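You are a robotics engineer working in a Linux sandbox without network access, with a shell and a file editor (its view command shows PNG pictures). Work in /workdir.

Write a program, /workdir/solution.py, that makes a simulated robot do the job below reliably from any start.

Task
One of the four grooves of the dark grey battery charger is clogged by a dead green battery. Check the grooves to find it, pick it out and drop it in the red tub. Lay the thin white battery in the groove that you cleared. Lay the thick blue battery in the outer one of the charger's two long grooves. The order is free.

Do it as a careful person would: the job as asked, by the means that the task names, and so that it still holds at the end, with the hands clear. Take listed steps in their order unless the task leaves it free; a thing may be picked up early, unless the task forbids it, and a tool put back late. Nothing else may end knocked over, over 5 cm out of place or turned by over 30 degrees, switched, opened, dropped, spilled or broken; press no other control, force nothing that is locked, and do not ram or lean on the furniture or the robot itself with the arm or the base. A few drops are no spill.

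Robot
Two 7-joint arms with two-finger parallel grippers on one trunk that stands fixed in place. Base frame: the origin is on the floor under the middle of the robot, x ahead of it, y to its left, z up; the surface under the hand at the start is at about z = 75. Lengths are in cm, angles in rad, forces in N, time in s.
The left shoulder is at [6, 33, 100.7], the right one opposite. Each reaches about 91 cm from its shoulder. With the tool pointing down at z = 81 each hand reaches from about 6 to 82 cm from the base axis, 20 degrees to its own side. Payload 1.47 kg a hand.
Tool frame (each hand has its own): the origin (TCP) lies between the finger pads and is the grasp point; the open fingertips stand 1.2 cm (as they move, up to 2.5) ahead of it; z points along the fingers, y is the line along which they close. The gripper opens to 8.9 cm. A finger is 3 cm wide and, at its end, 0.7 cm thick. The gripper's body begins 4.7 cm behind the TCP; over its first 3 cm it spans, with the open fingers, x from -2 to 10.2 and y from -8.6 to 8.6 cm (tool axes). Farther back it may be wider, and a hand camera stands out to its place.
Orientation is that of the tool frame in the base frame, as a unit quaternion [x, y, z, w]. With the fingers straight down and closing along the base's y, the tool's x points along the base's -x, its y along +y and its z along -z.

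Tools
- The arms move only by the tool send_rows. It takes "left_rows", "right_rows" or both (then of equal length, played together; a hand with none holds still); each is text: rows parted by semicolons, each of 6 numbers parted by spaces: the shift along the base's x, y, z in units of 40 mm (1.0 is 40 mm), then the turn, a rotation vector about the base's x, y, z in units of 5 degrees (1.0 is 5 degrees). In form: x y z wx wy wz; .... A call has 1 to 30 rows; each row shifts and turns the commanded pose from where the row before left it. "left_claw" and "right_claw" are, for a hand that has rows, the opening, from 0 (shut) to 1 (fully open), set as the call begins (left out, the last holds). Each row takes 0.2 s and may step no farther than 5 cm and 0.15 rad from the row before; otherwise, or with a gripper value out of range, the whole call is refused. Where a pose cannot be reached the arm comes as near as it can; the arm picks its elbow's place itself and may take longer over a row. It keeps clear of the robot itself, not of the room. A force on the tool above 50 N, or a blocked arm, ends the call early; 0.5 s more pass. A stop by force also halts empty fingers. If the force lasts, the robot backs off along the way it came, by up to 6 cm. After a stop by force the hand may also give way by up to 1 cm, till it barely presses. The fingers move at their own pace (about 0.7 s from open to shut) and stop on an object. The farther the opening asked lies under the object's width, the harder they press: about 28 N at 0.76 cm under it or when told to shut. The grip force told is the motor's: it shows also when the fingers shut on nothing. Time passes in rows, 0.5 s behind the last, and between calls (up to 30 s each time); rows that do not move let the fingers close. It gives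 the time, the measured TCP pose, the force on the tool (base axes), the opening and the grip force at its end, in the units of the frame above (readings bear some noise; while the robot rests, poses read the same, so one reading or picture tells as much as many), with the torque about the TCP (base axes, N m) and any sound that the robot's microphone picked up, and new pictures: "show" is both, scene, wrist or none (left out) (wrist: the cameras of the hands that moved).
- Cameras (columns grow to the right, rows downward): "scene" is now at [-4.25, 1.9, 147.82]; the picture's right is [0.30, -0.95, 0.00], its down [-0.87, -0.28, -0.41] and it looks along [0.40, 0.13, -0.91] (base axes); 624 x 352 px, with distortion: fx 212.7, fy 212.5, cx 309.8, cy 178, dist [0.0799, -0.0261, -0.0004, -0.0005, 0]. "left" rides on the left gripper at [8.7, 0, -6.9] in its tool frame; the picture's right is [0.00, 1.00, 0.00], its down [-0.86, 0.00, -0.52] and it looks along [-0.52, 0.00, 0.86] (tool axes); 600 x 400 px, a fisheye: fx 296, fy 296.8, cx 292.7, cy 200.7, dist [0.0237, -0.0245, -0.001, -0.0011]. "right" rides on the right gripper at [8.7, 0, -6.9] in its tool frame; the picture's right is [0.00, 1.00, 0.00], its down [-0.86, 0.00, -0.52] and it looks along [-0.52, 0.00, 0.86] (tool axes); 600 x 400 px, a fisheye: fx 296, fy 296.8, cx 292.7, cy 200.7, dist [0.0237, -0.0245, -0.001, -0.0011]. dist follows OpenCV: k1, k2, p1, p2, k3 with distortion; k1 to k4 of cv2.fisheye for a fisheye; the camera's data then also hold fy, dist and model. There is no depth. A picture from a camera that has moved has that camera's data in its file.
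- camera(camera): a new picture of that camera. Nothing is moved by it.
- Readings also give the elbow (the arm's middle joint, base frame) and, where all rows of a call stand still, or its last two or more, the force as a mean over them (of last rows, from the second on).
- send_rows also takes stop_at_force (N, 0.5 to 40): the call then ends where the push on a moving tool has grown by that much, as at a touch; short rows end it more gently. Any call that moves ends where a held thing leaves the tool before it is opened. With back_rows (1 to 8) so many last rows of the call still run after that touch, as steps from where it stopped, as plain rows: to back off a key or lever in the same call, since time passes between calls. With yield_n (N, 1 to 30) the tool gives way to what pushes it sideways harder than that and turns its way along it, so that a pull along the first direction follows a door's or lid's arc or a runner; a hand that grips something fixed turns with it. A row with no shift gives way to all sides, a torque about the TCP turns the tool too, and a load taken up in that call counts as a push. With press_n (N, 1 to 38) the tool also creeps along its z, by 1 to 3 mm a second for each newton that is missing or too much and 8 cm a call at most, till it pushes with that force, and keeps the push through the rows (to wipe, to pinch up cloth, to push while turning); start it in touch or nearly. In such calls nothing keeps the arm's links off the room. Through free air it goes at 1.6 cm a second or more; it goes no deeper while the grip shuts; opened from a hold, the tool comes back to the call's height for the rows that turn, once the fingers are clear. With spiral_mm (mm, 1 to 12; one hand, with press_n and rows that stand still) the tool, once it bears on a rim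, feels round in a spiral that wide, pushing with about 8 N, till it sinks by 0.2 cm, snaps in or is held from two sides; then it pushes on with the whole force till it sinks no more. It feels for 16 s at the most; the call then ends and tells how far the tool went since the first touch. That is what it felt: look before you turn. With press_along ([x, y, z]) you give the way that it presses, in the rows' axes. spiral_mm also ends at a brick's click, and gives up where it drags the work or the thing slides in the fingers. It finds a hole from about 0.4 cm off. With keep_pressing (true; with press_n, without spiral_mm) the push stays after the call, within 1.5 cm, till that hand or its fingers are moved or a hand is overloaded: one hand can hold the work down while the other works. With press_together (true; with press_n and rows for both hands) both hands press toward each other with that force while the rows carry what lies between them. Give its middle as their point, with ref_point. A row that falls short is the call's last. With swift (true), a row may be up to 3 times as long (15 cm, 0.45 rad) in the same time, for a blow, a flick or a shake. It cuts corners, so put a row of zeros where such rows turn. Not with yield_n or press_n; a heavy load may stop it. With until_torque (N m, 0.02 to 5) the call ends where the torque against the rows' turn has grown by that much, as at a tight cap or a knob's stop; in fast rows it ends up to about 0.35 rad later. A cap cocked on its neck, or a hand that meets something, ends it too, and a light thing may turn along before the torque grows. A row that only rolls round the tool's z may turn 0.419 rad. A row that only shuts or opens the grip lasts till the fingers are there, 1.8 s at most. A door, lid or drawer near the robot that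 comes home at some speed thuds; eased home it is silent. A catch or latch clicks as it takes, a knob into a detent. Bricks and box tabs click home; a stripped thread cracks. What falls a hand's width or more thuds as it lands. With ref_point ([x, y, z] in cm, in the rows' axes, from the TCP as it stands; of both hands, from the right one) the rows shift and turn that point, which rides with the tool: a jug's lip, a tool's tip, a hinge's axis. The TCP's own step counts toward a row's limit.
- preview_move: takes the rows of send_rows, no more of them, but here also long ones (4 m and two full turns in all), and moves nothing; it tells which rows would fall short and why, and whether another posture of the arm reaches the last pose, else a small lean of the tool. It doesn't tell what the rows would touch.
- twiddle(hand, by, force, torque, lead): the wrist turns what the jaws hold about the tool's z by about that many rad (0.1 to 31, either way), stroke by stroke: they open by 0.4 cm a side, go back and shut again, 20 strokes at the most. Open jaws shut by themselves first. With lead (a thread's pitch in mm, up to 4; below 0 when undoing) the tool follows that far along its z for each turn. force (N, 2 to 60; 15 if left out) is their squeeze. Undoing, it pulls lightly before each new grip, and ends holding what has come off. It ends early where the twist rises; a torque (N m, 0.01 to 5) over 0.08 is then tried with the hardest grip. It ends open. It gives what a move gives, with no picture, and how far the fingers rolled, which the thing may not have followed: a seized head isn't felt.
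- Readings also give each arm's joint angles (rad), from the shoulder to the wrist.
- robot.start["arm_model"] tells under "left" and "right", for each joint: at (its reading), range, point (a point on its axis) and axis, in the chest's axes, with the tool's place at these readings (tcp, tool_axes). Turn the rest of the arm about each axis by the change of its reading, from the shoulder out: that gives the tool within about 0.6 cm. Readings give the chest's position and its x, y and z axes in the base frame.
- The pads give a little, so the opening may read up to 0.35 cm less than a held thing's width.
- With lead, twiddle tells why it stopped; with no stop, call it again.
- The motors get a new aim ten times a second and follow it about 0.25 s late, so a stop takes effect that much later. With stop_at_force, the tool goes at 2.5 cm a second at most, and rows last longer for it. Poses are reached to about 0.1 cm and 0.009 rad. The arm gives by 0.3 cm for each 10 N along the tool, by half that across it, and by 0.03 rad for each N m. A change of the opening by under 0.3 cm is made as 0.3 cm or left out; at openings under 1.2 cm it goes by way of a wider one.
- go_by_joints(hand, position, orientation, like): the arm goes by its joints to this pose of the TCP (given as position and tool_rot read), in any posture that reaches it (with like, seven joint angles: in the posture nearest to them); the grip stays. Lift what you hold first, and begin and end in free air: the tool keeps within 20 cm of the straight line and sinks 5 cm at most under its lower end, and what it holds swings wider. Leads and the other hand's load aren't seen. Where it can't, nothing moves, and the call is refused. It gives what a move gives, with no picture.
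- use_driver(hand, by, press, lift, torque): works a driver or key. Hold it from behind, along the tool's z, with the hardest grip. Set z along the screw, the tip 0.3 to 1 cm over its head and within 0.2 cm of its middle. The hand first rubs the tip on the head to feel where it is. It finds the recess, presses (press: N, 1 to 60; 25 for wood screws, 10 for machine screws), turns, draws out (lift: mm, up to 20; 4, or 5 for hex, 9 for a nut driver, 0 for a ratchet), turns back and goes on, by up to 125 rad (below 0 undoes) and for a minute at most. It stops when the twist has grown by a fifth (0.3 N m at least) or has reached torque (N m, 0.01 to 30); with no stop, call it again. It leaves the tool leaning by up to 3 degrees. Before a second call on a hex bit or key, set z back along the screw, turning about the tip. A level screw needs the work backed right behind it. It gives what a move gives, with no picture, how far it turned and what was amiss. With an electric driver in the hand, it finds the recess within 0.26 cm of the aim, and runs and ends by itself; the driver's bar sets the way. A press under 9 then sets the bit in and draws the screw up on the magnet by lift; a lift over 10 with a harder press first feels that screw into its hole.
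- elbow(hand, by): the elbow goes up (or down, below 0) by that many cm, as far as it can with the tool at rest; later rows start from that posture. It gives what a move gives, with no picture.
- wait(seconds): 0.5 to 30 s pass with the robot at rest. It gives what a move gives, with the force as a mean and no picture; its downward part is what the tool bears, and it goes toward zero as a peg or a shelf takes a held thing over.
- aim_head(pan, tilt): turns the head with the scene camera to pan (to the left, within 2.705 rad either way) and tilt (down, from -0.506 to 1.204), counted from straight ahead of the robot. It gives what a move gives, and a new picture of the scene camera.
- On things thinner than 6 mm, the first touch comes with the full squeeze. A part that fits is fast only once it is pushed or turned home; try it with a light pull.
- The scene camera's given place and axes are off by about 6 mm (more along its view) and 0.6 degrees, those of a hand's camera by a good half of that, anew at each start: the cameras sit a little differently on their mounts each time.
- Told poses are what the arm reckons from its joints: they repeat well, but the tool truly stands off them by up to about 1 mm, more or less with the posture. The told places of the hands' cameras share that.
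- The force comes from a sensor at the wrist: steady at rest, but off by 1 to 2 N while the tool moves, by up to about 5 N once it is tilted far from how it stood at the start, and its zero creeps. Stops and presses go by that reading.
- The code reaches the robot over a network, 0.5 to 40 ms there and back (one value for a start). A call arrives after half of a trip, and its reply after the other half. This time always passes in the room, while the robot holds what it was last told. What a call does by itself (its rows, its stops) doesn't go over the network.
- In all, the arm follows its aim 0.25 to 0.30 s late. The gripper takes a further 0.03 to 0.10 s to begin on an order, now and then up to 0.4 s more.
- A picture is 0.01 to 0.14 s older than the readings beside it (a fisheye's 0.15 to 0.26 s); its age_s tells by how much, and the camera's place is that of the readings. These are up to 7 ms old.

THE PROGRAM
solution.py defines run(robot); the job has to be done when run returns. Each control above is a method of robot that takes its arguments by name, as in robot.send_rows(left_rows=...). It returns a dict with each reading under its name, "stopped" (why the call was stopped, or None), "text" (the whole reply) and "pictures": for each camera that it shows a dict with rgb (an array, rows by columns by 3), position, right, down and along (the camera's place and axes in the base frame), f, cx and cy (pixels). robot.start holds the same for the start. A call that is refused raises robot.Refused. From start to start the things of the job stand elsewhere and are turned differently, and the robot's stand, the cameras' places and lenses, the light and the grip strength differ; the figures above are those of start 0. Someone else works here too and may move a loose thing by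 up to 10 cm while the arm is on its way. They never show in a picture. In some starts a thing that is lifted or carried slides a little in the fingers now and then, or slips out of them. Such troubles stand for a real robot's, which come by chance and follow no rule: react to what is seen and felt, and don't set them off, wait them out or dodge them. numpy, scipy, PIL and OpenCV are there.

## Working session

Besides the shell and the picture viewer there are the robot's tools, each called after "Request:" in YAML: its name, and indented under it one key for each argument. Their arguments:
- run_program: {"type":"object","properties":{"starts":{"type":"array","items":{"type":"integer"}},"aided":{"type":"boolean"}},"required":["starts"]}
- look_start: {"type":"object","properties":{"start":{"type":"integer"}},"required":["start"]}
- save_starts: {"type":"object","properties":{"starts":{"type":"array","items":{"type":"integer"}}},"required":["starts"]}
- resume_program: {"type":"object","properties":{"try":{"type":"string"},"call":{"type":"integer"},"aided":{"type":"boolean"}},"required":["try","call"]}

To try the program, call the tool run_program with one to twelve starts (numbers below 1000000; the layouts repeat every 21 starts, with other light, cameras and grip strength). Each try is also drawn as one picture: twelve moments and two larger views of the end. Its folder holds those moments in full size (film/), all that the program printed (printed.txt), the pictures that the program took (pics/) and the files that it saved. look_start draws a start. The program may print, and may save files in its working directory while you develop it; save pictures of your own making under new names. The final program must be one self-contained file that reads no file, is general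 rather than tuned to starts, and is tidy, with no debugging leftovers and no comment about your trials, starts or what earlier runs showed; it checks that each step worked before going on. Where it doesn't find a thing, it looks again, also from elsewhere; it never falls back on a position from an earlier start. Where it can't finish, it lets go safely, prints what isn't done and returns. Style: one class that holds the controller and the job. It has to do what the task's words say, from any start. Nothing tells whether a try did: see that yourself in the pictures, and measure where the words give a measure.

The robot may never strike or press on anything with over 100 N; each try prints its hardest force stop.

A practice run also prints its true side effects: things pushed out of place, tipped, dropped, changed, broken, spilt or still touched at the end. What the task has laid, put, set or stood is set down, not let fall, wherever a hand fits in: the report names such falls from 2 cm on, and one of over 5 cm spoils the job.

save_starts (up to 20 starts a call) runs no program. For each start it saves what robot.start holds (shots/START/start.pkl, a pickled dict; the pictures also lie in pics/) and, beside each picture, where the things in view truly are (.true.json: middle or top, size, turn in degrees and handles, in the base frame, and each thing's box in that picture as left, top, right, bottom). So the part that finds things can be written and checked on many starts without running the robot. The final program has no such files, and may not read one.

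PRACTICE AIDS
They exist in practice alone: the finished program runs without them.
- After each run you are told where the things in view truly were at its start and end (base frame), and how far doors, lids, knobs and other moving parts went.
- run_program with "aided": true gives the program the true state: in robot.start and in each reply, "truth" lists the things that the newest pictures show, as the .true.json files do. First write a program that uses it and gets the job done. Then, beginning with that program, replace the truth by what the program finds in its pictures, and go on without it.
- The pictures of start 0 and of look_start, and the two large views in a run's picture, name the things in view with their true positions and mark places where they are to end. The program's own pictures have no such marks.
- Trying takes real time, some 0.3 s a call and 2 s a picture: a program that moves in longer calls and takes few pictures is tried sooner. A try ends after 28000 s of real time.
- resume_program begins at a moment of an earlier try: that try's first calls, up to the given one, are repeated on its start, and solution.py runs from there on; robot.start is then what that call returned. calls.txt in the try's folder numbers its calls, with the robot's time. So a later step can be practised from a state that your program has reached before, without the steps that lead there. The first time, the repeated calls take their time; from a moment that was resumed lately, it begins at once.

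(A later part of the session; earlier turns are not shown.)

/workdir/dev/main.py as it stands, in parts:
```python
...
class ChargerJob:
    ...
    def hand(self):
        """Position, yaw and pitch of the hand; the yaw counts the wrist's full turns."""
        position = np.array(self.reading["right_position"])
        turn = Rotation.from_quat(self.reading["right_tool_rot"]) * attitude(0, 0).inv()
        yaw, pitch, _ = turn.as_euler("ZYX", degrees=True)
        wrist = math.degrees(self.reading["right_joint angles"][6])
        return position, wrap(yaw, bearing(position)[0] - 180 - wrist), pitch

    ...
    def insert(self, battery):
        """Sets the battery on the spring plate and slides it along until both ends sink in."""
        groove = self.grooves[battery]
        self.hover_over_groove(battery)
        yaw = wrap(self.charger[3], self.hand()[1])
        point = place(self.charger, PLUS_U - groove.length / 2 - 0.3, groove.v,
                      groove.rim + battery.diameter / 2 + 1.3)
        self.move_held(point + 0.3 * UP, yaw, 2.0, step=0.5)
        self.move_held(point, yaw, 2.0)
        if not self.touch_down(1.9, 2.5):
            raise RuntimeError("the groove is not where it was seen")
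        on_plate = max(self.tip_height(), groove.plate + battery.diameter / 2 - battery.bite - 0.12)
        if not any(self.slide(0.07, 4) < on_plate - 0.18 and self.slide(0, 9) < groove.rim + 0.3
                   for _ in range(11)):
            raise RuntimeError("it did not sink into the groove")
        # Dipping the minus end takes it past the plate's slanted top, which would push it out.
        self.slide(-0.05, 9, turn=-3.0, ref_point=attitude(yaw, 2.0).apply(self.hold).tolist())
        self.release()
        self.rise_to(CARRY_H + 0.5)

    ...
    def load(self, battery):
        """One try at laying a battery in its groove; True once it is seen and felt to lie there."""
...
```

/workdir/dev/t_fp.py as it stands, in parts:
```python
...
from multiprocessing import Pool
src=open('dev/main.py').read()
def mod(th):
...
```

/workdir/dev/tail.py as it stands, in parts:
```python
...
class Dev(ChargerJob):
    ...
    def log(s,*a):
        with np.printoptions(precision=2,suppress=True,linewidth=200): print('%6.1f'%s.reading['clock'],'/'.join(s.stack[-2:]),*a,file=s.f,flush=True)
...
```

Request:
run_program:
  starts: [10,17,18,19,20,22]
  aided: true

```text
start 10: the program ran to its end; ended at 273 s after 139 calls; force stops 0; side effects: none; picture: runs/018_start10/film.png
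truly, at the start (base frame, cm): alkaline AAA battery middle [65.0, -17.0, 78.1], turned 2.0 degrees; tub for used batteries top [32.6, 11.1, 75.2], turned 8.0 degrees; rechargeable AAA battery middle [52.5, -16.7, 75.5], turned -104.0 degrees; charger's right small bay top [64.9, -16.7, 76.8], turned -93.0 degrees; lithium battery middle [40.3, -7.0, 75.8], turned 72.0 degrees; charger's left big bay top [64.5, -5.2, 76.8], turned -93.0 degrees; tub for used batteries middle [32.6, 11.1, 78.5], turned 8.0 degrees; battery charger middle [62.0, -10.8, 76.7], turned -93.0 degrees; tray for rechargeables middle [65.0, -30.0, 75.7], turned -94.0 degrees; battery tester middle [61.0, 3.8, 76.7], turned -86.0 degrees
truly, at the end (base frame, cm): alkaline AAA battery middle [32.7, 11.1, 75.7], turned -121.0 degrees; tub for used batteries top [32.6, 11.1, 75.2], turned 8.0 degrees; rechargeable AAA battery middle [65.1, -16.6, 77.3], turned -3.0 degrees; charger's right small bay top [65.0, -16.7, 76.8], turned -93.0 degrees; lithium battery middle [64.6, -5.1, 77.6], turned -3.0 degrees; charger's left big bay top [64.5, -5.2, 76.8], turned -93.0 degrees; battery spring middle [61.1, -9.1, 77.7], slid to -0.0 (shut 0.0, open 0.3); battery spring middle [63.0, -13.1, 77.4], slid to -0.0 (shut 0.0, open 0.3); battery charger middle [62.0, -10.8, 76.7], turned -93.0 degrees; battery spring middle [61.1, -5.1, 77.7], slid to 0.19 (shut 0.0, open 0.3); tray for rechargeables middle [65.0, -30.0, 75.7], turned -94.0 degrees; battery spring middle [62.2, 1.8, 77.4], slid to -0.0 (shut 0.0, open 0.3); battery spring middle [59.9, 5.6, 77.7], slid to -0.0 (shut 0.0, open 0.3); battery tester middle [61.0, 3.8, 76.7], turned -86.0 degrees; minus key middle [36.1, 80.8, 76.9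], slid to -0.0 (shut 0.0, open 0.1); plus key middle [37.7, 79.9, 76.9], slid to -0.0 (shut 0.0, open 0.1)
truly, parts that move: minus key slides from 0 (shut) to 1 (open) mm: -0 at the start, -0 to -0 on the way, -0 at the end; plus key slides from 0 (shut) to 1 (open) mm: -0 at the start, -0 to -0 on the way, -0 at the end; battery spring slides from 0 (shut) to 3 (open) mm: -0 at the start, -0 to 2 on the way, -0 at the end
t 273.1 pics 33

start 17: the program ran to its end; ended at 293 s after 158 calls; force stops 0; side effects: none; picture: runs/018_start17/film.png
truly, at the start (base frame, cm): alkaline AAA battery middle [60.0, -17.0, 78.1], turned 2.0 degrees; tub for used batteries top [32.1, 27.9, 75.2], turned -23.0 degrees; rechargeable AAA battery middle [31.7, -24.6, 75.5], turned -86.0 degrees; charger's right small bay top [59.9, -16.7, 76.8], turned -93.0 degrees; lithium battery middle [35.7, -6.6, 75.8], turned 27.0 degrees; charger's left big bay top [59.5, -5.2, 76.8], turned -93.0 degrees; tub for used batteries middle [32.1, 27.9, 78.5], turned -23.0 degrees; battery tester middle [56.0, 3.8, 76.7], turned -86.0 degrees; tray for rechargeables middle [60.0, -30.0, 75.7], turned -94.0 degrees; battery charger middle [57.0, -10.8, 76.7], turned -93.0 degrees
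truly, at the end (base frame, cm): alkaline AAA battery middle [32.5, 27.8, 75.7], turned -114.0 degrees; tub for used batteries top [32.1, 27.9, 75.2], turned -23.0 degrees; rechargeable AAA battery middle [60.1, -16.6, 77.3], turned -3.0 degrees; charger's right small bay top [60.0, -16.7, 76.8], turned -93.0 degrees; lithium battery middle [59.7, -5.1, 77.6], turned -3.0 degrees; charger's left big bay top [59.6, -5.2, 76.8], turned -93.0 degrees; battery spring middle [58.0, -13.0, 77.4], slid to -0.0 (shut 0.0, open 0.3); battery spring middle [56.2, -9.0, 77.7], slid to -0.0 (shut 0.0, open 0.3); battery charger middle [57.1, -10.8, 76.7], turned -93.0 degrees; battery spring middle [56.2, -5.0, 77.7], slid to 0.19 (shut 0.0, open 0.3); tray for rechargeables middle [60.0, -30.0, 75.7], turned -94.0 degrees; battery spring middle [57.2, 1.8, 77.4], slid to -0.0 (shut 0.0, open 0.3); battery spring middle [54.9, 5.6, 77.7], slid to -0.0 (shut 0.0, open 0.3); battery tester middle [56.0, 3.8, 76.7], turned -86.0 degrees; tray for lithium batteries middle [70.5, -29.0, 75.9], turned -87.0 degrees; minus key middle [31.1, 80.8, 76.9], slid to -0.0 (shut 0.0, open 0.1)
truly, parts that move: minus key slides from 0 (shut) to 1 (open) mm: -0 at the start, -0 to -0 on the way, -0 at the end; plus key slides from 0 (shut) to 1 (open) mm: -0 at the start, -0 to -0 on the way, -0 at the end; mode key slides from 0 (shut) to 1 (open) mm: -0 at the start, -0 to -0 on the way, -0 at the end; power key slides from 0 (shut) to 1 (open) mm: -0 at the start, -0 to -0 on the way, -0 at the end; battery spring slides from 0 (shut) to 3 (open) mm: -0 at the start, -0 to 1.9 on the way, -0 at the end; battery cover slides from 0 (shut) to 54 (open) mm: 0 at the start, 0 to 0 on the way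, 0 at the end
t 292.9 pics 39

start 18: the program ran to its end; ended at 265 s after 138 calls; force stops 0; side effects: none; picture: runs/018_start18/film.png
truly, at the start (base frame, cm): alkaline AAA battery middle [60.0, -12.0, 78.1], turned 2.0 degrees; tub for used batteries top [37.0, 29.2, 75.2], turned 61.0 degrees; rechargeable AAA battery middle [28.5, -12.7, 75.5], turned 24.0 degrees; charger's right small bay top [59.9, -11.7, 76.8], turned -93.0 degrees; lithium battery middle [34.4, -2.6, 75.8], turned 20.0 degrees; charger's left big bay top [59.5, -0.2, 76.8], turned -93.0 degrees; tub for used batteries middle [37.0, 29.2, 78.5], turned 61.0 degrees; battery spring middle [54.9, 10.6, 77.7], slid to -0.0 (shut 0.0, open 0.3); battery charger middle [57.0, -5.8, 76.7], turned -93.0 degrees; battery tester middle [56.0, 8.8, 76.7], turned -86.0 degrees; tray for rechargeables middle [60.0, -25.0, 75.7], turned -94.0 degrees; tray for lithium batteries middle [70.5, -24.0, 75.9], turned -87.0 degrees
truly, at the end (base frame, cm): alkaline AAA battery middle [35.9, 29.6, 75.7], turned -111.0 degrees; tub for used batteries top [37.0, 29.2, 75.2], turned 61.0 degrees; rechargeable AAA battery middle [60.1, -11.7, 77.3], turned -3.0 degrees; charger's right small bay top [60.0, -11.7, 76.8], turned -93.0 degrees; lithium battery middle [59.6, -0.1, 77.6], turned -3.0 degrees; charger's left big bay top [59.5, -0.2, 76.8], turned -93.0 degrees; battery spring middle [57.6, -11.6, 77.4], slid to 0.19 (shut 0.0, open 0.3); battery spring middle [58.0, -8.1, 77.4], slid to -0.0 (shut 0.0, open 0.3); battery spring middle [56.1, -4.1, 77.7], slid to -0.0 (shut 0.0, open 0.3); tray for rechargeables middle [60.0, -25.0, 75.7], turned -94.0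 degrees; battery charger middle [57.0, -5.8, 76.7], turned -93.0 degrees; battery spring middle [56.2, -0.1, 77.7], slid to 0.19 (shut 0.0, open 0.3); tray for lithium batteries middle [70.5, -24.0, 75.9], turned -87.0 degrees; battery spring middle [57.2, 6.8, 77.4], slid to -0.0 (shut 0.0, open 0.3); battery spring middle [54.9, 10.6, 77.7], slid to -0.0 (shut 0.0, open 0.3); battery tester middle [56.0, 8.8, 76.7], turned -86.0 degrees
truly, parts that move: battery spring slides from 0 (shut) to 3 (open) mm: -0 at the start, -0 to 2 on the way, -0 at the end; plus key slides from 0 (shut) to 1 (open) mm: -0 at the start, -0 to -0 on the way, -0 at the end
t 264.7 pics 34

start 19: the program ran to its end; ended at 295 s after 149 calls; force stops 0; side effects: none; picture: runs/018_start19/film.png
truly, at the start (base frame, cm): alkaline AAA battery middle [60.0, -17.0, 78.1], turned 2.0 degrees; tub for used batteries top [32.2, 34.0, 75.2], turned 125.0 degrees; rechargeable AAA battery middle [45.2, -22.0, 75.5], turned 139.0 degrees; charger's right small bay top [59.9, -16.7, 76.8], turned -93.0 degrees; lithium battery middle [41.1, 0.5, 75.8], turned 21.0 degrees; charger's left big bay top [59.5, -5.2, 76.8], turned -93.0 degrees; tub for used batteries middle [32.2, 34.0, 78.5], turned 125.0 degrees; battery tester middle [56.0, 3.8, 76.7], turned -86.0 degrees; battery charger middle [57.0, -10.8, 76.7], turned -93.0 degrees
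truly, at the end (base frame, cm): alkaline AAA battery middle [32.2, 33.8, 75.7], turned -111.0 degrees; tub for used batteries top [32.2, 34.0, 75.2], turned 125.0 degrees; rechargeable AAA battery middle [60.1, -16.6, 77.3], turned -3.0 degrees; charger's right small bay top [60.0, -16.7, 76.8], turned -93.0 degrees; lithium battery middle [59.6, -5.1, 77.6], turned -3.0 degrees; charger's left big bay top [59.5, -5.2, 76.8], turned -93.0 degrees; battery spring middle [58.0, -13.1, 77.4], slid to -0.0 (shut 0.0, open 0.3); battery spring middle [56.1, -9.1, 77.7], slid to -0.0 (shut 0.0, open 0.3); battery charger middle [57.0, -10.8, 76.7], turned -93.0 degrees; battery spring middle [56.2, -5.0, 77.7], slid to 0.19 (shut 0.0, open 0.3); tray for rechargeables middle [60.0, -30.0, 75.7], turned -94.0 degrees; battery spring middle [57.2, 1.8, 77.4], slid to -0.0 (shut 0.0, open 0.3); battery spring middle [54.9, 5.6, 77.7], slid to -0.0 (shut 0.0, open 0.3); battery tester middle [56.0, 3.8, 76.7], turned -86.0 degrees; tray for lithium batteries middle [70.5, -29.0, 75.9], turned -87.0 degrees; minus key middle [31.1, 80.8, 76.9], slid to -0.0 (shut 0.0, open 0.1)
truly, parts that move: minus key slides from 0 (shut) to 1 (open) mm: -0 at the start, -0 to -0 on the way, -0 at the end; plus key slides from 0 (shut) to 1 (open) mm: -0 at the start, -0 to -0 on the way, -0 at the end; fan key slides from 0 (shut) to 1 (open) mm: -0 at the start, -0 to -0 on the way, -0 at the end; mode key slides from 0 (shut) to 1 (open) mm: -0 at the start, -0 to -0 on the way, -0 at the end; power key slides from 0 (shut) to 1 (open) mm: -0 at the start, -0 to -0 on the way, -0 at the end; battery spring slides from 0 (shut) to 3 (open) mm: -0 at the start, -0 to 2 on the way, -0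 at the end; battery cover slides from 0 (shut) to 54 (open) mm: 0 at the start, 0 to 0 on the way, 0 at the end
t 294.8 pics 38

start 20: the program ran to its end; ended at 265 s after 140 calls; force stops 0; side effects: none; picture: runs/018_start20/film.png
truly, at the start (base frame, cm): alkaline AAA battery middle [60.0, -12.0, 78.1], turned 2.0 degrees; tub for used batteries top [47.0, 27.0, 75.2], turned 75.0 degrees; rechargeable AAA battery middle [31.0, -14.8, 75.5], turned -80.0 degrees; charger's right small bay top [59.9, -11.7, 76.8], turned -93.0 degrees; lithium battery middle [30.5, 0.0, 75.8], turned -120.0 degrees; charger's left big bay top [59.5, -0.2, 76.8], turned -93.0 degrees; tub for used batteries middle [47.0, 27.0, 78.5], turned 75.0 degrees; battery tester middle [56.0, 8.8, 76.7], turned -86.0 degrees; battery charger middle [57.0, -5.8, 76.7], turned -93.0 degrees; eraser middle [71.0, 9.5, 75.6], turned -65.0 degrees; tray for rechargeables middle [60.0, -25.0, 75.7], turned -94.0 degrees
truly, at the end (base frame, cm): alkaline AAA battery middle [47.5, 27.4, 75.7], turned -124.0 degrees; tub for used batteries top [47.0, 27.0, 75.2], turned 75.0 degrees; rechargeable AAA battery middle [60.0, -11.6, 77.3], turned -3.0 degrees; charger's right small bay top [60.0, -11.7, 76.8], turned -93.0 degrees; lithium battery middle [59.6, -0.2, 77.6], turned -3.0 degrees; charger's left big bay top [59.5, -0.3, 76.8], turned -93.0 degrees; battery spring middle [57.6, -11.6, 77.4], slid to 0.19 (shut 0.0, open 0.3); battery spring middle [58.0, -8.1, 77.4], slid to -0.0 (shut 0.0, open 0.3); battery spring middle [56.1, -4.1, 77.7], slid to -0.0 (shut 0.0, open 0.3); tray for rechargeables middle [60.0, -25.0, 75.7], turned -94.0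 degrees; battery charger middle [57.0, -5.8, 76.7], turned -93.0 degrees; battery spring middle [56.1, -0.1, 77.7], slid to 0.19 (shut 0.0, open 0.3); tray for lithium batteries middle [70.5, -24.0, 75.9], turned -87.0 degrees; battery spring middle [57.2, 6.8, 77.4], slid to -0.0 (shut 0.0, open 0.3); battery spring middle [54.9, 10.6, 77.7], slid to -0.0 (shut 0.0, open 0.3); battery tester middle [56.0, 8.8, 76.7], turned -86.0 degrees
truly, parts that move: battery spring slides from 0 (shut) to 3 (open) mm: -0 at the start, -0 to 2 on the way, -0 at the end
t 265.2 pics 34

start 22: the program ran to its end; ended at 270 s after 141 calls; force stops 0; side effects: none; picture: runs/018_start22/film.png
truly, at the start (base frame, cm): alkaline AAA battery middle [60.0, -17.0, 78.1], turned 2.0 degrees; tub for used batteries top [34.6, 11.3, 75.2], turned 176.0 degrees; rechargeable AAA battery middle [39.9, -17.4, 75.5], turned 85.0 degrees; charger's right small bay top [59.9, -16.7, 76.8], turned -93.0 degrees; lithium battery middle [41.5, -6.5, 75.8], turned -26.0 degrees; charger's left big bay top [59.5, -5.2, 76.8], turned -93.0 degrees; tub for used batteries middle [34.6, 11.3, 78.5], turned 176.0 degrees; battery tester middle [56.0, 3.8, 76.7], turned -86.0 degrees; battery charger middle [57.0, -10.8, 76.7], turned -93.0 degrees; eraser middle [71.0, 4.5, 75.6], turned -65.0 degrees
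truly, at the end (base frame, cm): alkaline AAA battery middle [34.7, 11.0, 75.7], turned -124.0 degrees; tub for used batteries top [34.6, 11.3, 75.2], turned 176.0 degrees; rechargeable AAA battery middle [60.0, -16.6, 77.3], turned -3.0 degrees; charger's right small bay top [59.9, -16.7, 76.8], turned -93.0 degrees; lithium battery middle [59.5, -5.2, 77.6], turned -3.0 degrees; charger's left big bay top [59.4, -5.2, 76.8], turned -93.0 degrees; battery spring middle [57.9, -13.1, 77.4], slid to -0.0 (shut 0.0, open 0.3); battery spring middle [56.1, -9.1, 77.7], slid to -0.0 (shut 0.0, open 0.3); battery charger middle [57.0, -10.8, 76.7], turned -93.0 degrees; battery spring middle [56.1, -5.1, 77.7], slid to 0.19 (shut 0.0, open 0.3); tray for rechargeables middle [60.0, -30.0, 75.7], turned -94.0 degrees; battery spring middle [57.2, 1.8, 77.4], slid to -0.0 (shut 0.0, open 0.3); battery spring middle [54.9, 5.6, 77.7], slid to -0.0 (shut 0.0, open 0.3); battery tester middle [56.0, 3.8, 76.7], turned -86.0 degrees; tray for lithium batteries middle [70.5, -29.0, 75.9], turned -87.0 degrees; tub for used batteries middle [34.6, 11.3, 78.5], turned 176.0 degrees
truly, parts that move: battery spring slides from 0 (shut) to 3 (open) mm: -0 at the start, -0 to 2 on the way, -0 at the end
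t 269.9 pics 33
```

```bash
cd /workdir && cat > dev/summ.py <<'EOF'
import sys,glob,re
for d in sorted(glob.glob(sys.argv[1])):
    L=open(d+'/log.txt').read().splitlines(); out=[]; sl=[]
    for l in L:
        m=re.search(r'/slide (\S+) (\d+) (\S+)',l)
        if m: sl.append(m.group(3)); continue
        if 'hold err' in l: out.append('hold'+re.search(r'\[.*?\]',l).group(0).replace('  ',' '))
        if 'before release' in l:
            out.append('n%d %s'%(len(sl),' '.join(sl[:1]+sl[-3:]))); sl=[]
            m=re.search(r'spr (\[.*?\])',l); out.append(m.group(1) if m else '')
        if '/press_home' in l and 'touch' not in l: out.append('P'+' '.join(sl)+(' F' if 'False' in l else '')+' |'); sl=[]
        if 'EXC' in l: out.append('EXC '+l.split('EXC')[1][13:50]); sl=[]
        if '/grip' in l and ('False' in l or '{}' not in l): out.append(l.split('/grip')[1])
    print(d.split('_')[-1],*out)
EOF
python3 dev/summ.py 'runs/018_*'
```

```text
start10  False {} tips 1.13  True {'margin': 0.6} tips 0.36 hold[-0.12 0.02 -0.05] n5 0.59 0.36 0.00 -0.05 [0.19] P2.68 | hold[-0.08 -0.02 0.01] n7 0.59 0.41 0.00 -0.05 [0.18, 0.19] P3.27 |
start17 hold[-0.17 -0.01 0.04] n5 0.40 0.15 -0.02 -0.06 [0.18] P2.64 | hold[ 0.09 -0.05 0.06] n8 0.83 0.60 0.20 -0.01 [0.17, 0.19] P3.27 |
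start18 hold[-0.17 0.04 0.06] n6 0.46 0.24 0.00 -0.05 [0.18] P2.67 | hold[-0.09 -0.02 0.07] n7 0.71 0.50 0.02 -0.05 [0.18, 0.19] P3.29 |
start19 hold[-0.11 -0.04 0. ] n8 0.50 0.21 0.03 0.00 [0.18] P2.72 | hold[-0.14 -0.08 -0.01] n7 0.67 0.47 0.04 -0.02 [0.18, 0.19] P3.30 |
start20 hold[-0.06 -0.05 0.13] n8 0.60 0.39 -0.01 -0.04 [0.19] P2.66 | hold[-0.09 -0.05 0.01] n6 0.61 0.41 0.01 -0.01 [0.18, 0.19] P3.30 |
start22 hold[-0.1 -0.04 0.08] n8 0.50 0.06 0.01 -0.02 [0.19] P2.68 | hold[-0.01 -0.03 -0.04] n9 0.64 0.40 0.03 -0.01 [0.18, 0.19] P3.29 |
```

```bash
cd /workdir && python3 - <<'EOF'
s=open('dev/main.py').read()
a="battery.bite - 0.12)"; assert s.count(a)==1; s=s.replace(a,"battery.bite - 0.22)")
a="on_plate - 0.18 and"; assert s.count(a)==1; s=s.replace(a,"on_plate - 0.13 and")
open('dev/main.py','w').write(s)
EOF
cat dev/main.py dev/tail.py > solution.py && python3 -c "import solution"
```

```text
(no output)
```

Request:
run_program:
  starts: [42,43,44,45,46,47,48,54]

```text
start 42: the program ran to its end; ended at 349 s after 173 calls; force stops 0; side effects: none; picture: runs/019_start42/film.png
truly, at the start (base frame, cm): alkaline AAA battery middle [60.0, -12.0, 78.1], turned 2.0 degrees; tub for used batteries top [26.8, 35.6, 75.2], turned 158.0 degrees; rechargeable AAA battery middle [39.5, -19.1, 75.5], turned 112.0 degrees; charger's right small bay top [59.9, -11.7, 76.8], turned -93.0 degrees; lithium battery middle [32.0, 2.1, 75.8], turned -119.0 degrees; charger's left big bay top [59.5, -0.2, 76.8], turned -93.0 degrees; battery spring middle [56.1, -4.1, 77.7], slid to -0.0 (shut 0.0, open 0.3); tray for rechargeables middle [60.0, -25.0, 75.7], turned -94.0 degrees; battery charger middle [57.0, -5.8, 76.7], turned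 -93.0 degrees; battery spring middle [56.3, -0.1, 77.7], slid to -0.0 (shut 0.0, open 0.3); battery spring middle [54.9, 10.6, 77.7], slid to -0.0 (shut 0.0, open 0.3); tub for used batteries middle [26.8, 35.6, 78.5], turned 158.0 degrees; battery tester middle [56.0, 8.8, 76.7], turned -86.0 degrees; tray for lithium batteries middle [70.5, -24.0, 75.9], turned -87.0 degrees
truly, at the end (base frame, cm): alkaline AAA battery middle [26.8, 35.7, 75.7], turned -107.0 degrees; tub for used batteries top [26.8, 35.6, 75.2], turned 158.0 degrees; rechargeable AAA battery middle [60.1, -11.6, 77.3], turned -3.0 degrees; charger's right small bay top [60.0, -11.7, 76.8], turned -93.0 degrees; lithium battery middle [59.6, -0.1, 77.6], turned -3.0 degrees; charger's left big bay top [59.5, -0.2, 76.8], turned -93.0 degrees; battery spring middle [58.0, -8.1, 77.4], slid to -0.0 (shut 0.0, open 0.3); battery spring middle [56.1, -4.1, 77.7], slid to -0.0 (shut 0.0, open 0.3); tray for rechargeables middle [60.0, -25.0, 75.7], turned -94.0 degrees; battery charger middle [57.0, -5.8, 76.7], turned -93.0 degrees; battery spring middle [56.2, -0.1, 77.7], slid to 0.19 (shut 0.0, open 0.3); tray for lithium batteries middle [70.5, -24.0, 75.9], turned -87.0 degrees; battery spring middle [57.2, 6.8, 77.4], slid to -0.0 (shut 0.0, open 0.3); battery spring middle [54.9, 10.6, 77.7], slid to -0.0 (shut 0.0, open 0.3); battery tester middle [56.0, 8.8, 76.7], turned -86.0 degrees; plus key middle [32.7, 84.9, 76.9], slid to -0.0 (shut 0.0, open 0.1)
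truly, parts that move: battery spring slides from 0 (shut) to 3 (open) mm: -0 at the start, -0 to 2 on the way, -0 at the end; plus key slides from 0 (shut) to 1 (open) mm: -0 at the start, -0 to -0 on the way, -0 at the end; minus key slides from 0 (shut) to 1 (open) mm: -0 at the start, -0 to -0 on the way, -0 at the end; battery cover slides from 0 (shut) to 54 (open) mm: 0 at the start, 0 to 0 on the way, 0 at the end
White battery: it slipped out of the fingers.
t 348.6 pics 41

start 43: the program ran to its end; ended at 286 s after 144 calls; force stops 0; side effects: none; picture: runs/019_start43/film.png
truly, at the start (base frame, cm): alkaline AAA battery middle [60.0, -17.0, 78.1], turned 2.0 degrees; tub for used batteries top [34.6, 11.3, 75.2], turned 176.0 degrees; rechargeable AAA battery middle [39.9, -17.4, 75.5], turned 85.0 degrees; charger's right small bay top [59.9, -16.7, 76.8], turned -93.0 degrees; lithium battery middle [41.5, -6.5, 75.8], turned -26.0 degrees; charger's left big bay top [59.5, -5.2, 76.8], turned -93.0 degrees; tub for used batteries middle [34.6, 11.3, 78.5], turned 176.0 degrees; battery spring middle [54.9, 5.6, 77.7], slid to -0.0 (shut 0.0, open 0.3); battery tester middle [56.0, 3.8, 76.7], turned -86.0 degrees; battery spring middle [56.1, -9.1, 77.7], slid to -0.0 (shut 0.0, open 0.3); battery charger middle [57.0, -10.8, 76.7], turned -93.0 degrees; tray for rechargeables middle [60.0, -30.0, 75.7], turned -94.0 degrees; eraser middle [71.0, 4.5, 75.6], turned -65.0 degrees; tray for lithium batteries middle [70.5, -29.0, 75.9], turned -87.0 degrees
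truly, at the end (base frame, cm): alkaline AAA battery middle [34.4, 11.0, 75.7], turned -122.0 degrees; tub for used batteries top [34.6, 11.3, 75.2], turned 176.0 degrees; rechargeable AAA battery middle [59.9, -16.7, 77.3], turned -3.0 degrees; charger's right small bay top [59.8, -16.7, 76.8], turned -93.0 degrees; lithium battery middle [59.6, -5.2, 77.6], turned -3.0 degrees; charger's left big bay top [59.5, -5.2, 76.8], turned -93.0 degrees; battery spring middle [57.9, -13.0, 77.4], slid to -0.0 (shut 0.0, open 0.3); battery spring middle [56.1, -9.0, 77.7], slid to -0.0 (shut 0.0, open 0.3); battery charger middle [56.9, -10.8, 76.7], turned -93.0 degrees; battery spring middle [56.1, -5.0, 77.7], slid to 0.19 (shut 0.0, open 0.3); tray for rechargeables middle [60.0, -30.0, 75.7], turned -94.0 degrees; battery spring middle [57.2, 1.8, 77.4], slid to -0.0 (shut 0.0, open 0.3); battery spring middle [54.9, 5.6, 77.7], slid to -0.0 (shut 0.0, open 0.3); battery tester middle [56.0, 3.8, 76.7], turned -86.0 degrees; tray for lithium batteries middle [70.5, -29.0, 75.9], turned -87.0 degrees; tub for used batteries middle [34.6, 11.3, 78.5], turned 176.0 degrees
truly, parts that move: battery spring slides from 0 (shut) to 3 (open) mm: -0 at the start, -0 to 2 on the way, -0 at the end; battery cover slides from 0 (shut) to 54 (open) mm: 0 at the start, 0 to 0 on the way, 0 at the end
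t 285.8 pics 31

start 44: the program ran to its end; ended at 262 s after 134 calls; force stops 0; side effects: none; picture: runs/019_start44/film.png
truly, at the start (base frame, cm): alkaline AAA battery middle [60.0, -12.0, 78.1], turned 2.0 degrees; tub for used batteries top [38.9, 14.8, 75.2], turned 122.0 degrees; rechargeable AAA battery middle [32.1, -11.8, 75.5], turned 20.0 degrees; charger's right small bay top [59.9, -11.7, 76.8], turned -93.0 degrees; lithium battery middle [40.1, -2.7, 75.8], turned -141.0 degrees; charger's left big bay top [59.5, -0.2, 76.8], turned -93.0 degrees; tub for used batteries middle [38.9, 14.8, 78.5], turned 122.0 degrees; tray for rechargeables middle [60.0, -25.0, 75.7], turned -94.0 degrees; battery tester middle [56.0, 8.8, 76.7], turned -86.0 degrees; battery charger middle [57.0, -5.8, 76.7], turned -93.0 degrees; tray for lithium batteries middle [70.5, -24.0, 75.9], turned -87.0 degrees
truly, at the end (base frame, cm): alkaline AAA battery middle [39.1, 14.4, 75.7], turned -127.0 degrees; tub for used batteries top [38.9, 14.8, 75.2], turned 122.0 degrees; rechargeable AAA battery middle [60.0, -11.7, 77.3], turned -3.0 degrees; charger's right small bay top [60.0, -11.7, 76.8], turned -93.0 degrees; lithium battery middle [59.6, -0.1, 77.6], turned -3.0 degrees; charger's left big bay top [59.5, -0.2, 76.8], turned -93.0 degrees; battery spring middle [57.6, -11.5, 77.4], slid to 0.19 (shut 0.0, open 0.3); battery spring middle [58.0, -8.1, 77.4], slid to -0.0 (shut 0.0, open 0.3); battery spring middle [56.1, -4.1, 77.7], slid to -0.0 (shut 0.0, open 0.3); tray for rechargeables middle [60.0, -25.0, 75.7], turned -94.0 degrees; battery charger middle [57.0, -5.8, 76.7], turned -93.0 degrees; battery spring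 middle [56.1, 0.0, 77.7], slid to 0.19 (shut 0.0, open 0.3); tray for lithium batteries middle [70.5, -24.0, 75.9], turned -87.0 degrees; battery spring middle [57.2, 6.8, 77.4], slid to -0.0 (shut 0.0, open 0.3); battery spring middle [54.9, 10.6, 77.7], slid to -0.0 (shut 0.0, open 0.3); battery tester middle [56.0, 8.8, 76.7], turned -86.0 degrees
truly, parts that move: plus key slides from 0 (shut) to 1 (open) mm: -0 at the start, -0 to -0 on the way, -0 at the end; minus key slides from 0 (shut) to 1 (open) mm: -0 at the start, -0 to -0 on the way, -0 at the end; battery spring slides from 0 (shut) to 3 (open) mm: -0 at the start, -0 to 1.9 on the way, -0 at the end
t 262.5 pics 28

start 45: the program ran to its end; ended at 274 s after 134 calls; force stops 0; side effects: none; picture: runs/019_start45/film.png
truly, at the start (base frame, cm): alkaline AAA battery middle [60.0, -12.0, 78.1], turned 2.0 degrees; tub for used batteries top [35.7, 27.6, 75.2], turned -18.0 degrees; rechargeable AAA battery middle [33.4, -15.6, 75.5], turned 58.0 degrees; charger's right small bay top [59.9, -11.7, 76.8], turned -93.0 degrees; lithium battery middle [37.7, 3.8, 75.8], turned -87.0 degrees; charger's left big bay top [59.5, -0.2, 76.8], turned -93.0 degrees; tub for used batteries middle [35.7, 27.6, 78.5], turned -18.0 degrees; battery charger middle [57.0, -5.8, 76.7], turned -93.0 degrees; tray for rechargeables middle [60.0, -25.0, 75.7], turned -94.0 degrees; battery tester middle [56.0, 8.8, 76.7], turned -86.0 degrees
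truly, at the end (base frame, cm): alkaline AAA battery middle [35.7, 27.6, 75.7], turned -114.0 degrees; tub for used batteries top [35.7, 27.6, 75.2], turned -18.0 degrees; rechargeable AAA battery middle [60.0, -11.6, 77.3], turned -3.0 degrees; charger's right small bay top [59.9, -11.7, 76.8], turned -93.0 degrees; lithium battery middle [59.6, -0.1, 77.6], turned -3.0 degrees; charger's left big bay top [59.5, -0.2, 76.8], turned -93.0 degrees; battery spring middle [57.6, -11.5, 77.4], slid to 0.19 (shut 0.0, open 0.3); battery spring middle [58.0, -8.1, 77.4], slid to -0.0 (shut 0.0, open 0.3); tray for rechargeables middle [60.0, -25.0, 75.7], turned -94.0 degrees; battery spring middle [56.1, -4.1, 77.7], slid to -0.0 (shut 0.0, open 0.3); battery charger middle [57.0, -5.8, 76.7], turned -93.0 degrees; battery spring middle [56.2, -0.1, 77.7], slid to 0.19 (shut 0.0, open 0.3); tray for lithium batteries middle [70.5, -24.0, 75.9], turned -87.0 degrees; battery spring middle [57.2, 6.8, 77.4], slid to -0.0 (shut 0.0, open 0.3); battery spring middle [54.9, 10.6, 77.7], slid to -0.0 (shut 0.0, open 0.3); battery tester middle [56.0, 8.8, 76.7], turned -86.0 degrees
truly, parts that move: plus key slides from 0 (shut) to 1 (open) mm: -0 at the start, -0 to -0 on the way, -0 at the end; minus key slides from 0 (shut) to 1 (open) mm: -0 at the start, -0 to -0 on the way, -0 at the end; battery spring slides from 0 (shut) to 3 (open) mm: -0 at the start, -0 to 2 on the way, -0 at the end
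t 273.9 pics 28

start 46: the program ran to its end; ended at 284 s after 133 calls; force stops 0; side effects: none; picture: runs/019_start46/film.png
truly, at the start (base frame, cm): alkaline AAA battery middle [60.0, -22.0, 78.1], turned 2.0 degrees; tub for used batteries top [27.7, -7.8, 75.2], turned 39.0 degrees; rechargeable AAA battery middle [49.7, -30.6, 75.5], turned 74.0 degrees; charger's right small bay top [59.9, -21.7, 76.8], turned -93.0 degrees; lithium battery middle [46.4, -10.6, 75.8], turned -98.0 degrees; charger's left big bay top [59.5, -10.2, 76.8], turned -93.0 degrees; tub for used batteries middle [27.7, -7.8, 78.5], turned 39.0 degrees; tray for rechargeables middle [60.0, -35.0, 75.7], turned -94.0 degrees
truly, at the end (base frame, cm): alkaline AAA battery middle [27.3, -8.0, 75.7], turned -130.0 degrees; tub for used batteries top [27.7, -7.8, 75.2], turned 39.0 degrees; rechargeable AAA battery middle [60.0, -21.6, 77.3], turned -3.0 degrees; charger's right small bay top [59.9, -21.6, 76.8], turned -93.0 degrees; lithium battery middle [59.6, -10.2, 77.6], turned -3.0 degrees; charger's left big bay top [59.5, -10.2, 76.8], turned -93.0 degrees; battery spring middle [56.1, -14.0, 77.7], slid to -0.0 (shut 0.0, open 0.3); battery spring middle [57.9, -18.0, 77.4], slid to -0.0 (shut 0.0, open 0.3); battery spring middle [56.1, -10.0, 77.7], slid to 0.19 (shut 0.0, open 0.3); battery charger middle [57.0, -15.8, 76.7], turned -93.0 degrees; tub for used batteries middle [27.7, -7.8, 78.5], turned 39.0 degrees; battery spring middle [57.2, -3.2, 77.4], slid to -0.0 (shut 0.0, open 0.3); battery spring middle [54.9, 0.6, 77.7], slid to -0.0 (shut 0.0, open 0.3); battery tester middle [56.0, -1.2, 76.7], turned -86.0 degrees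; tray for rechargeables middle [60.0, -35.0, 75.7], turned -94.0 degrees; tray for lithium batteries middle [70.5, -34.0, 75.9], turned -87.0 degrees
truly, parts that move: battery spring slides from 0 (shut) to 3 (open) mm: -0 at the start, -0 to 1.9 on the way, -0 at the end
t 283.7 pics 27

start 47: the program ran to its end; ended at 301 s after 150 calls; force stops 0; side effects: none; picture: runs/019_start47/film.png
truly, at the start (base frame, cm): alkaline AAA battery middle [65.0, -22.0, 78.1], turned 2.0 degrees; tub for used batteries top [30.6, 2.7, 75.2], turned -133.0 degrees; rechargeable AAA battery middle [43.1, -24.8, 75.5], turned 25.0 degrees; charger's right small bay top [64.9, -21.7, 76.8], turned -93.0 degrees; lithium battery middle [41.5, -14.1, 75.8], turned -165.0 degrees; charger's left big bay top [64.5, -10.2, 76.8], turned -93.0 degrees; tub for used batteries middle [30.6, 2.7, 78.5], turned -133.0 degrees; battery tester middle [61.0, -1.2, 76.7], turned -86.0 degrees; battery charger middle [62.0, -15.8, 76.7], turned -93.0 degrees; tray for rechargeables middle [65.0, -35.0, 75.7], turned -94.0 degrees; eraser middle [76.0, -0.5, 75.6], turned -65.0 degrees
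truly, at the end (base frame, cm): alkaline AAA battery middle [30.3, 2.7, 75.7], turned -125.0 degrees; tub for used batteries top [30.6, 2.7, 75.2], turned -133.0 degrees; rechargeable AAA battery middle [65.1, -21.5, 77.3], turned -3.0 degrees; charger's right small bay top [65.0, -21.7, 76.8], turned -93.0 degrees; lithium battery middle [64.6, -10.1, 77.6], turned -3.0 degrees; charger's left big bay top [64.5, -10.2, 76.8], turned -93.0 degrees; battery spring middle [61.2, -14.1, 77.7], slid to -0.0 (shut 0.0, open 0.3); battery spring middle [63.0, -18.1, 77.4], slid to -0.0 (shut 0.0, open 0.3); battery spring middle [61.2, -10.0, 77.7], slid to 0.19 (shut 0.0, open 0.3); battery charger middle [62.0, -15.8, 76.7], turned -93.0 degrees; battery spring middle [62.2, -3.2, 77.4], slid to -0.0 (shut 0.0, open 0.3); battery spring middle [59.9, 0.6, 77.7], slid to -0.0 (shut 0.0, open 0.3); battery tester middle [61.0, -1.2, 76.7], turned -86.0 degrees; tub for used batteries middle [30.6, 2.7, 78.5], turned -133.0 degrees; tray for rechargeables middle [65.0, -35.0, 75.7], turned -94.0 degrees; gold remote middle [38.5, 78.2, 75.9], turned -28.0 degrees
truly, parts that move: battery spring slides from 0 (shut) to 3 (open) mm: -0 at the start, -0 to 2.1 on the way, -0 at the end; minus key slides from 0 (shut) to 1 (open) mm: -0 at the start, -0 to -0 on the way, -0 at the end; plus key slides from 0 (shut) to 1 (open) mm: -0 at the start, -0 to -0 on the way, -0 at the end; timer key slides from 0 (shut) to 1 (open) mm: -0 at the start, -0 to -0 on the way, -0 at the end; battery cover slides from 0 (shut) to 54 (open) mm: 0 at the start, 0 to 0 on the way, 0 at the end
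t 300.7 pics 31

start 48: the program ran to its end; ended at 266 s after 129 calls; force stops 0; side effects: none; picture: runs/019_start48/film.png
truly, at the start (base frame, cm): alkaline AAA battery middle [60.0, -12.0, 78.1], turned 2.0 degrees; tub for used batteries top [27.8, 32.4, 75.2], turned -163.0 degrees; rechargeable AAA battery middle [31.7, -12.9, 75.5], turned 157.0 degrees; charger's right small bay top [59.9, -11.7, 76.8], turned -93.0 degrees; lithium battery middle [40.9, -3.0, 75.8], turned -24.0 degrees; charger's left big bay top [59.5, -0.2, 76.8], turned -93.0 degrees; tub for used batteries middle [27.8, 32.4, 78.5], turned -163.0 degrees; battery charger middle [57.0, -5.8, 76.7], turned -93.0 degrees; battery tester middle [56.0, 8.8, 76.7], turned -86.0 degrees; tray for rechargeables middle [60.0, -25.0, 75.7], turned -94.0 degrees
truly, at the end (base frame, cm): alkaline AAA battery middle [28.4, 32.3, 75.7], turned -112.0 degrees; tub for used batteries top [27.8, 32.4, 75.2], turned -163.0 degrees; rechargeable AAA battery middle [60.0, -11.6, 77.3], turned -3.0 degrees; charger's right small bay top [59.9, -11.7, 76.8], turned -93.0 degrees; lithium battery middle [59.6, -0.1, 77.6], turned -3.0 degrees; charger's left big bay top [59.5, -0.2, 76.8], turned -93.0 degrees; battery spring middle [57.6, -11.5, 77.4], slid to 0.19 (shut 0.0, open 0.3); battery spring middle [58.0, -8.1, 77.4], slid to -0.0 (shut 0.0, open 0.3); battery spring middle [56.1, -4.0, 77.7], slid to -0.0 (shut 0.0, open 0.3); tray for rechargeables middle [60.0, -25.0, 75.7], turned -94.0 degrees; battery charger middle [57.0, -5.8, 76.7], turned -93.0 degrees; battery spring middle [56.1, 0.0, 77.7], slid to 0.19 (shut 0.0, open 0.3); tray for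 lithium batteries middle [70.5, -24.0, 75.9], turned -87.0 degrees; battery spring middle [57.2, 6.8, 77.4], slid to -0.0 (shut 0.0, open 0.3); battery spring middle [54.9, 10.6, 77.7], slid to -0.0 (shut 0.0, open 0.3); battery tester middle [56.0, 8.8, 76.7], turned -86.0 degrees
truly, parts that move: plus key slides from 0 (shut) to 1 (open) mm: -0 at the start, -0 to -0 on the way, -0 at the end; minus key slides from 0 (shut) to 1 (open) mm: -0 at the start, -0 to -0 on the way, -0 at the end; battery spring slides from 0 (shut) to 3 (open) mm: -0 at the start, -0 to 2.2 on the way, -0 at the end; battery cover slides from 0 (shut) to 54 (open) mm: 0 at the start, 0 to 0 on the way, 0 at the end
t 265.5 pics 28

start 54: the program ran to its end; ended at 299 s after 145 calls; force stops 0; side effects: none; picture: runs/019_start54/film.png
truly, at the start (base frame, cm): alkaline AAA battery middle [60.0, -22.0, 78.1], turned 2.0 degrees; tub for used batteries top [34.7, 17.9, 75.2], turned -148.0 degrees; rechargeable AAA battery middle [30.9, -20.9, 75.5], turned 149.0 degrees; charger's right small bay top [59.9, -21.7, 76.8], turned -93.0 degrees; lithium battery middle [31.8, 0.2, 75.8], turned -35.0 degrees; charger's left big bay top [59.5, -10.2, 76.8], turned -93.0 degrees; battery spring middle [54.9, 0.6, 77.7], slid to -0.0 (shut 0.0, open 0.3); tub for used batteries middle [34.7, 17.9, 78.5], turned -148.0 degrees; battery tester middle [56.0, -1.2, 76.7], turned -86.0 degrees; battery spring middle [56.3, -10.1, 77.7], slid to -0.0 (shut 0.0, open 0.3); tray for rechargeables middle [60.0, -35.0, 75.7], turned -94.0 degrees; battery spring middle [56.1, -14.1, 77.7], slid to -0.0 (shut 0.0, open 0.3); battery charger middle [57.0,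 -15.8, 76.7], turned -93.0 degrees; eraser middle [71.0, -0.5, 75.6], turned -65.0 degrees; tray for lithium batteries middle [70.5, -34.0, 75.9], turned -87.0 degrees
truly, at the end (base frame, cm): alkaline AAA battery middle [34.6, 17.7, 75.7], turned -119.0 degrees; tub for used batteries top [34.7, 17.9, 75.2], turned -148.0 degrees; rechargeable AAA battery middle [60.1, -21.6, 77.3], turned -3.0 degrees; charger's right small bay top [60.0, -21.7, 76.8], turned -93.0 degrees; lithium battery middle [59.6, -10.2, 77.6], turned -3.0 degrees; charger's left big bay top [59.5, -10.3, 76.8], turned -93.0 degrees; battery spring middle [56.1, -14.1, 77.7], slid to -0.0 (shut 0.0, open 0.3); battery spring middle [58.0, -18.1, 77.4], slid to -0.0 (shut 0.0, open 0.3); battery spring middle [56.2, -10.1, 77.7], slid to 0.19 (shut 0.0, open 0.3); battery charger middle [57.0, -15.9, 76.7], turned -93.0 degrees; battery spring middle [57.2, -3.2, 77.4], slid to -0.0 (shut 0.0, open 0.3); battery spring middle [54.9, 0.6, 77.7], slid to -0.0 (shut 0.0, open 0.3); battery tester middle [56.0, -1.2, 76.7], turned -86.0 degrees; tray for rechargeables middle [60.0, -35.0, 75.7], turned -94.0 degrees; gold remote middle [33.5, 78.2, 75.9], turned -28.0 degrees; tray for lithium batteries middle [70.5, -34.0, 75.9], turned -87.0 degrees
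truly, parts that move: battery spring slides from 0 (shut) to 3 (open) mm: -0 at the start, -0 to 1.9 on the way, -0 at the end; minus key slides from 0 (shut) to 1 (open) mm: -0 at the start, -0 to -0 on the way, -0 at the end; plus key slides from 0 (shut) to 1 (open) mm: -0 at the start, -0 to -0 on the way, -0 at the end; timer key slides from 0 (shut) to 1 (open) mm: -0 at the start, -0 to -0 on the way, -0 at the end; clean key slides from 0 (shut) to 1 (open) mm: -0 at the start, -0 to -0 on the way, -0 at the end; lock key slides from 0 (shut) to 1 (open) mm: -0 at the start, -0 to -0 on the way, -0 at the end
t 298.5 pics 33
```

```bash
cd /workdir && cp dev/main.py dev/main_v1.py && python3 dev/summ.py 'runs/019_*'; sed -n '/load\/find white/,$p' runs/019_start42/log.txt | grep -v "slide 0.07" | head -22 | cut -c1-190; for s in 42 43 44 45 46 47 48 54; do grep -E "load/find|discard/find |find_tub" runs/019_start$s/log.txt | sed -E 's/.*(find_tub|white|blue|green) \[ *([-0-9.]+) +([-0-9.]+).*/\1 \2 \3/' | tr '\n' ';' | sed 's/find_//g'; echo; done
```

```text
start42 EXC ('it slipped out of the fingers') [ 5 n6 0.49 0.26 -0.02 -0.03  P2.67 | n4 0.57 0.36 0.01 -0.03  P3.27 |
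start43 n5 0.60 0.44 -0.01 -0.04  P2.67 | n8 0.69 0.50 0.08 -0.04  P3.27 |
start44 n6 0.40 0.11 0.02 0.00  P2.71 | n9 0.64 0.28 0.05 -0.01  P3.30 |
start45 n7 0.51 0.13 -0.04 -0.03  P2.63 | n6 0.81 0.47 0.14 -0.06  P3.25 |
start46 n7 0.22 0.00 -0.01 -0.02  P2.70 | n8 0.70 0.52 0.02 -0.02  P3.29 |
start47 n11 0.40 0.20 -0.17 -0.20  P2.53 | n9 0.79 0.54 0.01 -0.03  P3.26 |
start48 n3 0.00 0.00 -0.01 -0.05  P2.68 | n7 0.96 0.66 0.00 -0.04  P3.25 |
start54 n7 0.41 0.19 -0.01 -0.03  P2.66 | n9 0.60 0.29 0.01 -0.02  P3.28 |
 126.8 load/find white [ 39.62 -19.23  75.55 111.86   0.  ] 
 126.8 load/is_in_groove False
 144.4 pick/grip True {} tips 0.24
 146.4 load/pick True [ 39.62 -19.2   75.55 111.73   0.  ] hold [-0.05 -0.    2.21] 1.04 
 156.0 insert/hover_over_groove EXC RuntimeError('it slipped out of the fingers') [ 55.72 -11.52  83.1   -3.32   0.12] [ 0.05  0.43  0.39  1.92 -0.21  0.83 -2.53]
 163.6 recover None
 167.1 load/sight_charger True [57.09 -5.86 75.02 -3.07] 
 179.3 load/find white [39.39 -4.11 75.55 68.19  0.  ] 
 179.3 load/is_in_groove False
 197.3 pick/grip True {} tips 0.26
 199.3 load/pick True [39.38 -4.1  75.55 68.38  0.  ] hold [-0.02 -0.    2.24] 1.04 
 210.9 hover_over_groove/sight_charger True [57.12 -5.8  75.02 -3.13] 
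 217.8 insert/touch_down True h 5.53 [0.1, -0.2, 0.6]
 225.6 insert/slide 0 9 -0.02 [-3.5, -2.9, 10.8] Ty -0.13 [ 3.28 -5.62  5.01]
 227.1 insert/slide -0.05 9 -0.03 [-0.9, -1.2, 8.7] Ty 0.15 [ 3.19 -5.6   5.  ]
 227.1 insert/release before release [-0.9, -1.2, 8.7] 
 232.5 load/insert None 
 232.5 load False
 241.2 load/sight_charger True [57.14 -5.84 75.02 -2.97] 
 243.2 load/find white [ 60.11 -11.62  77.74  -2.91   0.  ] 
 243.2 load/is_in_groove True
 256.4 press_home/touch_down True h 5.22 [-0.1, -0.1, 1.0]
tub 26.87 35.57;green 60.05 -12.05;tub 26.79 35.62;green 26.98 35.7;tub 26.87 35.58;white 39.62 -19.23;white 39.39 -4.11;white 60.11 -11.62;blue 32.18 2.1;blue 59.63 -0.21;
tub 34.55 11.24;green 59.88 -17.08;tub 34.54 11.26;green 34.44 10.95;tub 34.54 11.25;white 39.88 -17.55;white 59.86 -16.76;blue 41.4 -6.54;blue 59.43 -5.29;
tub 38.94 14.69;green 59.91 -12.11;tub 38.92 14.69;green 39.15 14.32;tub 38.91 14.7;white 32.01 -11.89;white 60.01 -11.84;blue 40.14 -2.71;blue 59.54 -0.24;
tub 35.8 27.65;green 59.99 -11.9;tub 35.83 27.66;green 35.81 27.71;tub 35.77 27.64;white 33.44 -15.55;white 60.04 -11.46;blue 37.78 3.95;blue 59.62 -0.02;
tub 27.6 -7.78;green 59.86 -22.02;tub 27.59 -7.85;green 27.35 -7.98;tub 27.52 -7.82;white 49.6 -30.69;white 59.96 -21.69;blue 46.35 -10.58;blue 59.44 -10.21;
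tub 30.62 2.76;green 64.92 -21.93;tub 30.6 2.79;green 30.35 2.9;tub 30.58 2.81;white 43.04 -24.67;white 64.98 -21.49;blue 41.47 -13.89;blue 64.51 -10.;
tub 27.94 32.39;green 60.05 -11.94;tub 27.97 32.42;green 28.57 32.34;tub 27.93 32.34;white 31.84 -12.91;white 60.08 -11.49;blue 40.93 -2.94;blue 59.62 -0.15;
tub 34.76 17.76;green 59.9 -22.2;tub 34.76 17.73;green 34.73 17.63;tub 34.77 17.72;white 30.93 -21.06;white 59.98 -21.85;blue 31.8 0.11;blue 59.57 -10.43;
```

```bash
cd /workdir && cat > dev/t_hand.py <<'EOF'
import sys,pickle,glob,numpy as np,cv2
sys.path.insert(0,'dev'); import main as M
tiles=[]
for f in sorted(glob.glob(sys.argv[1])):
    d=pickle.load(open(f,'rb')); w=d['last']['right_grip_width']
    if not 0.8<w<1.8 or d['last']['right_gripper_force']<5: continue
    im=d['pic']['rgb'][150:290,240:350].astype(float); im=np.clip(im*240/np.percentile(im,99.5),0,255).astype(np.uint8)
    im=cv2.resize(im,None,fx=1.4,fy=1.4,interpolation=cv2.INTER_CUBIC); cv2.putText(im,f.split('start')[1][:5],(3,14),0,0.5,(255,255,0),1); tiles.append(im)
while len(tiles)%8: tiles.append(tiles[0]*0)
cv2.imwrite('dev/hand.png',np.vstack([np.hstack(tiles[i:i+8]) for i in range(0,len(tiles),8)])[...,::-1])
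EOF
python3 dev/t_hand.py 'runs/019_*/*sight_charger.pkl'
```

```text
(no output)
```

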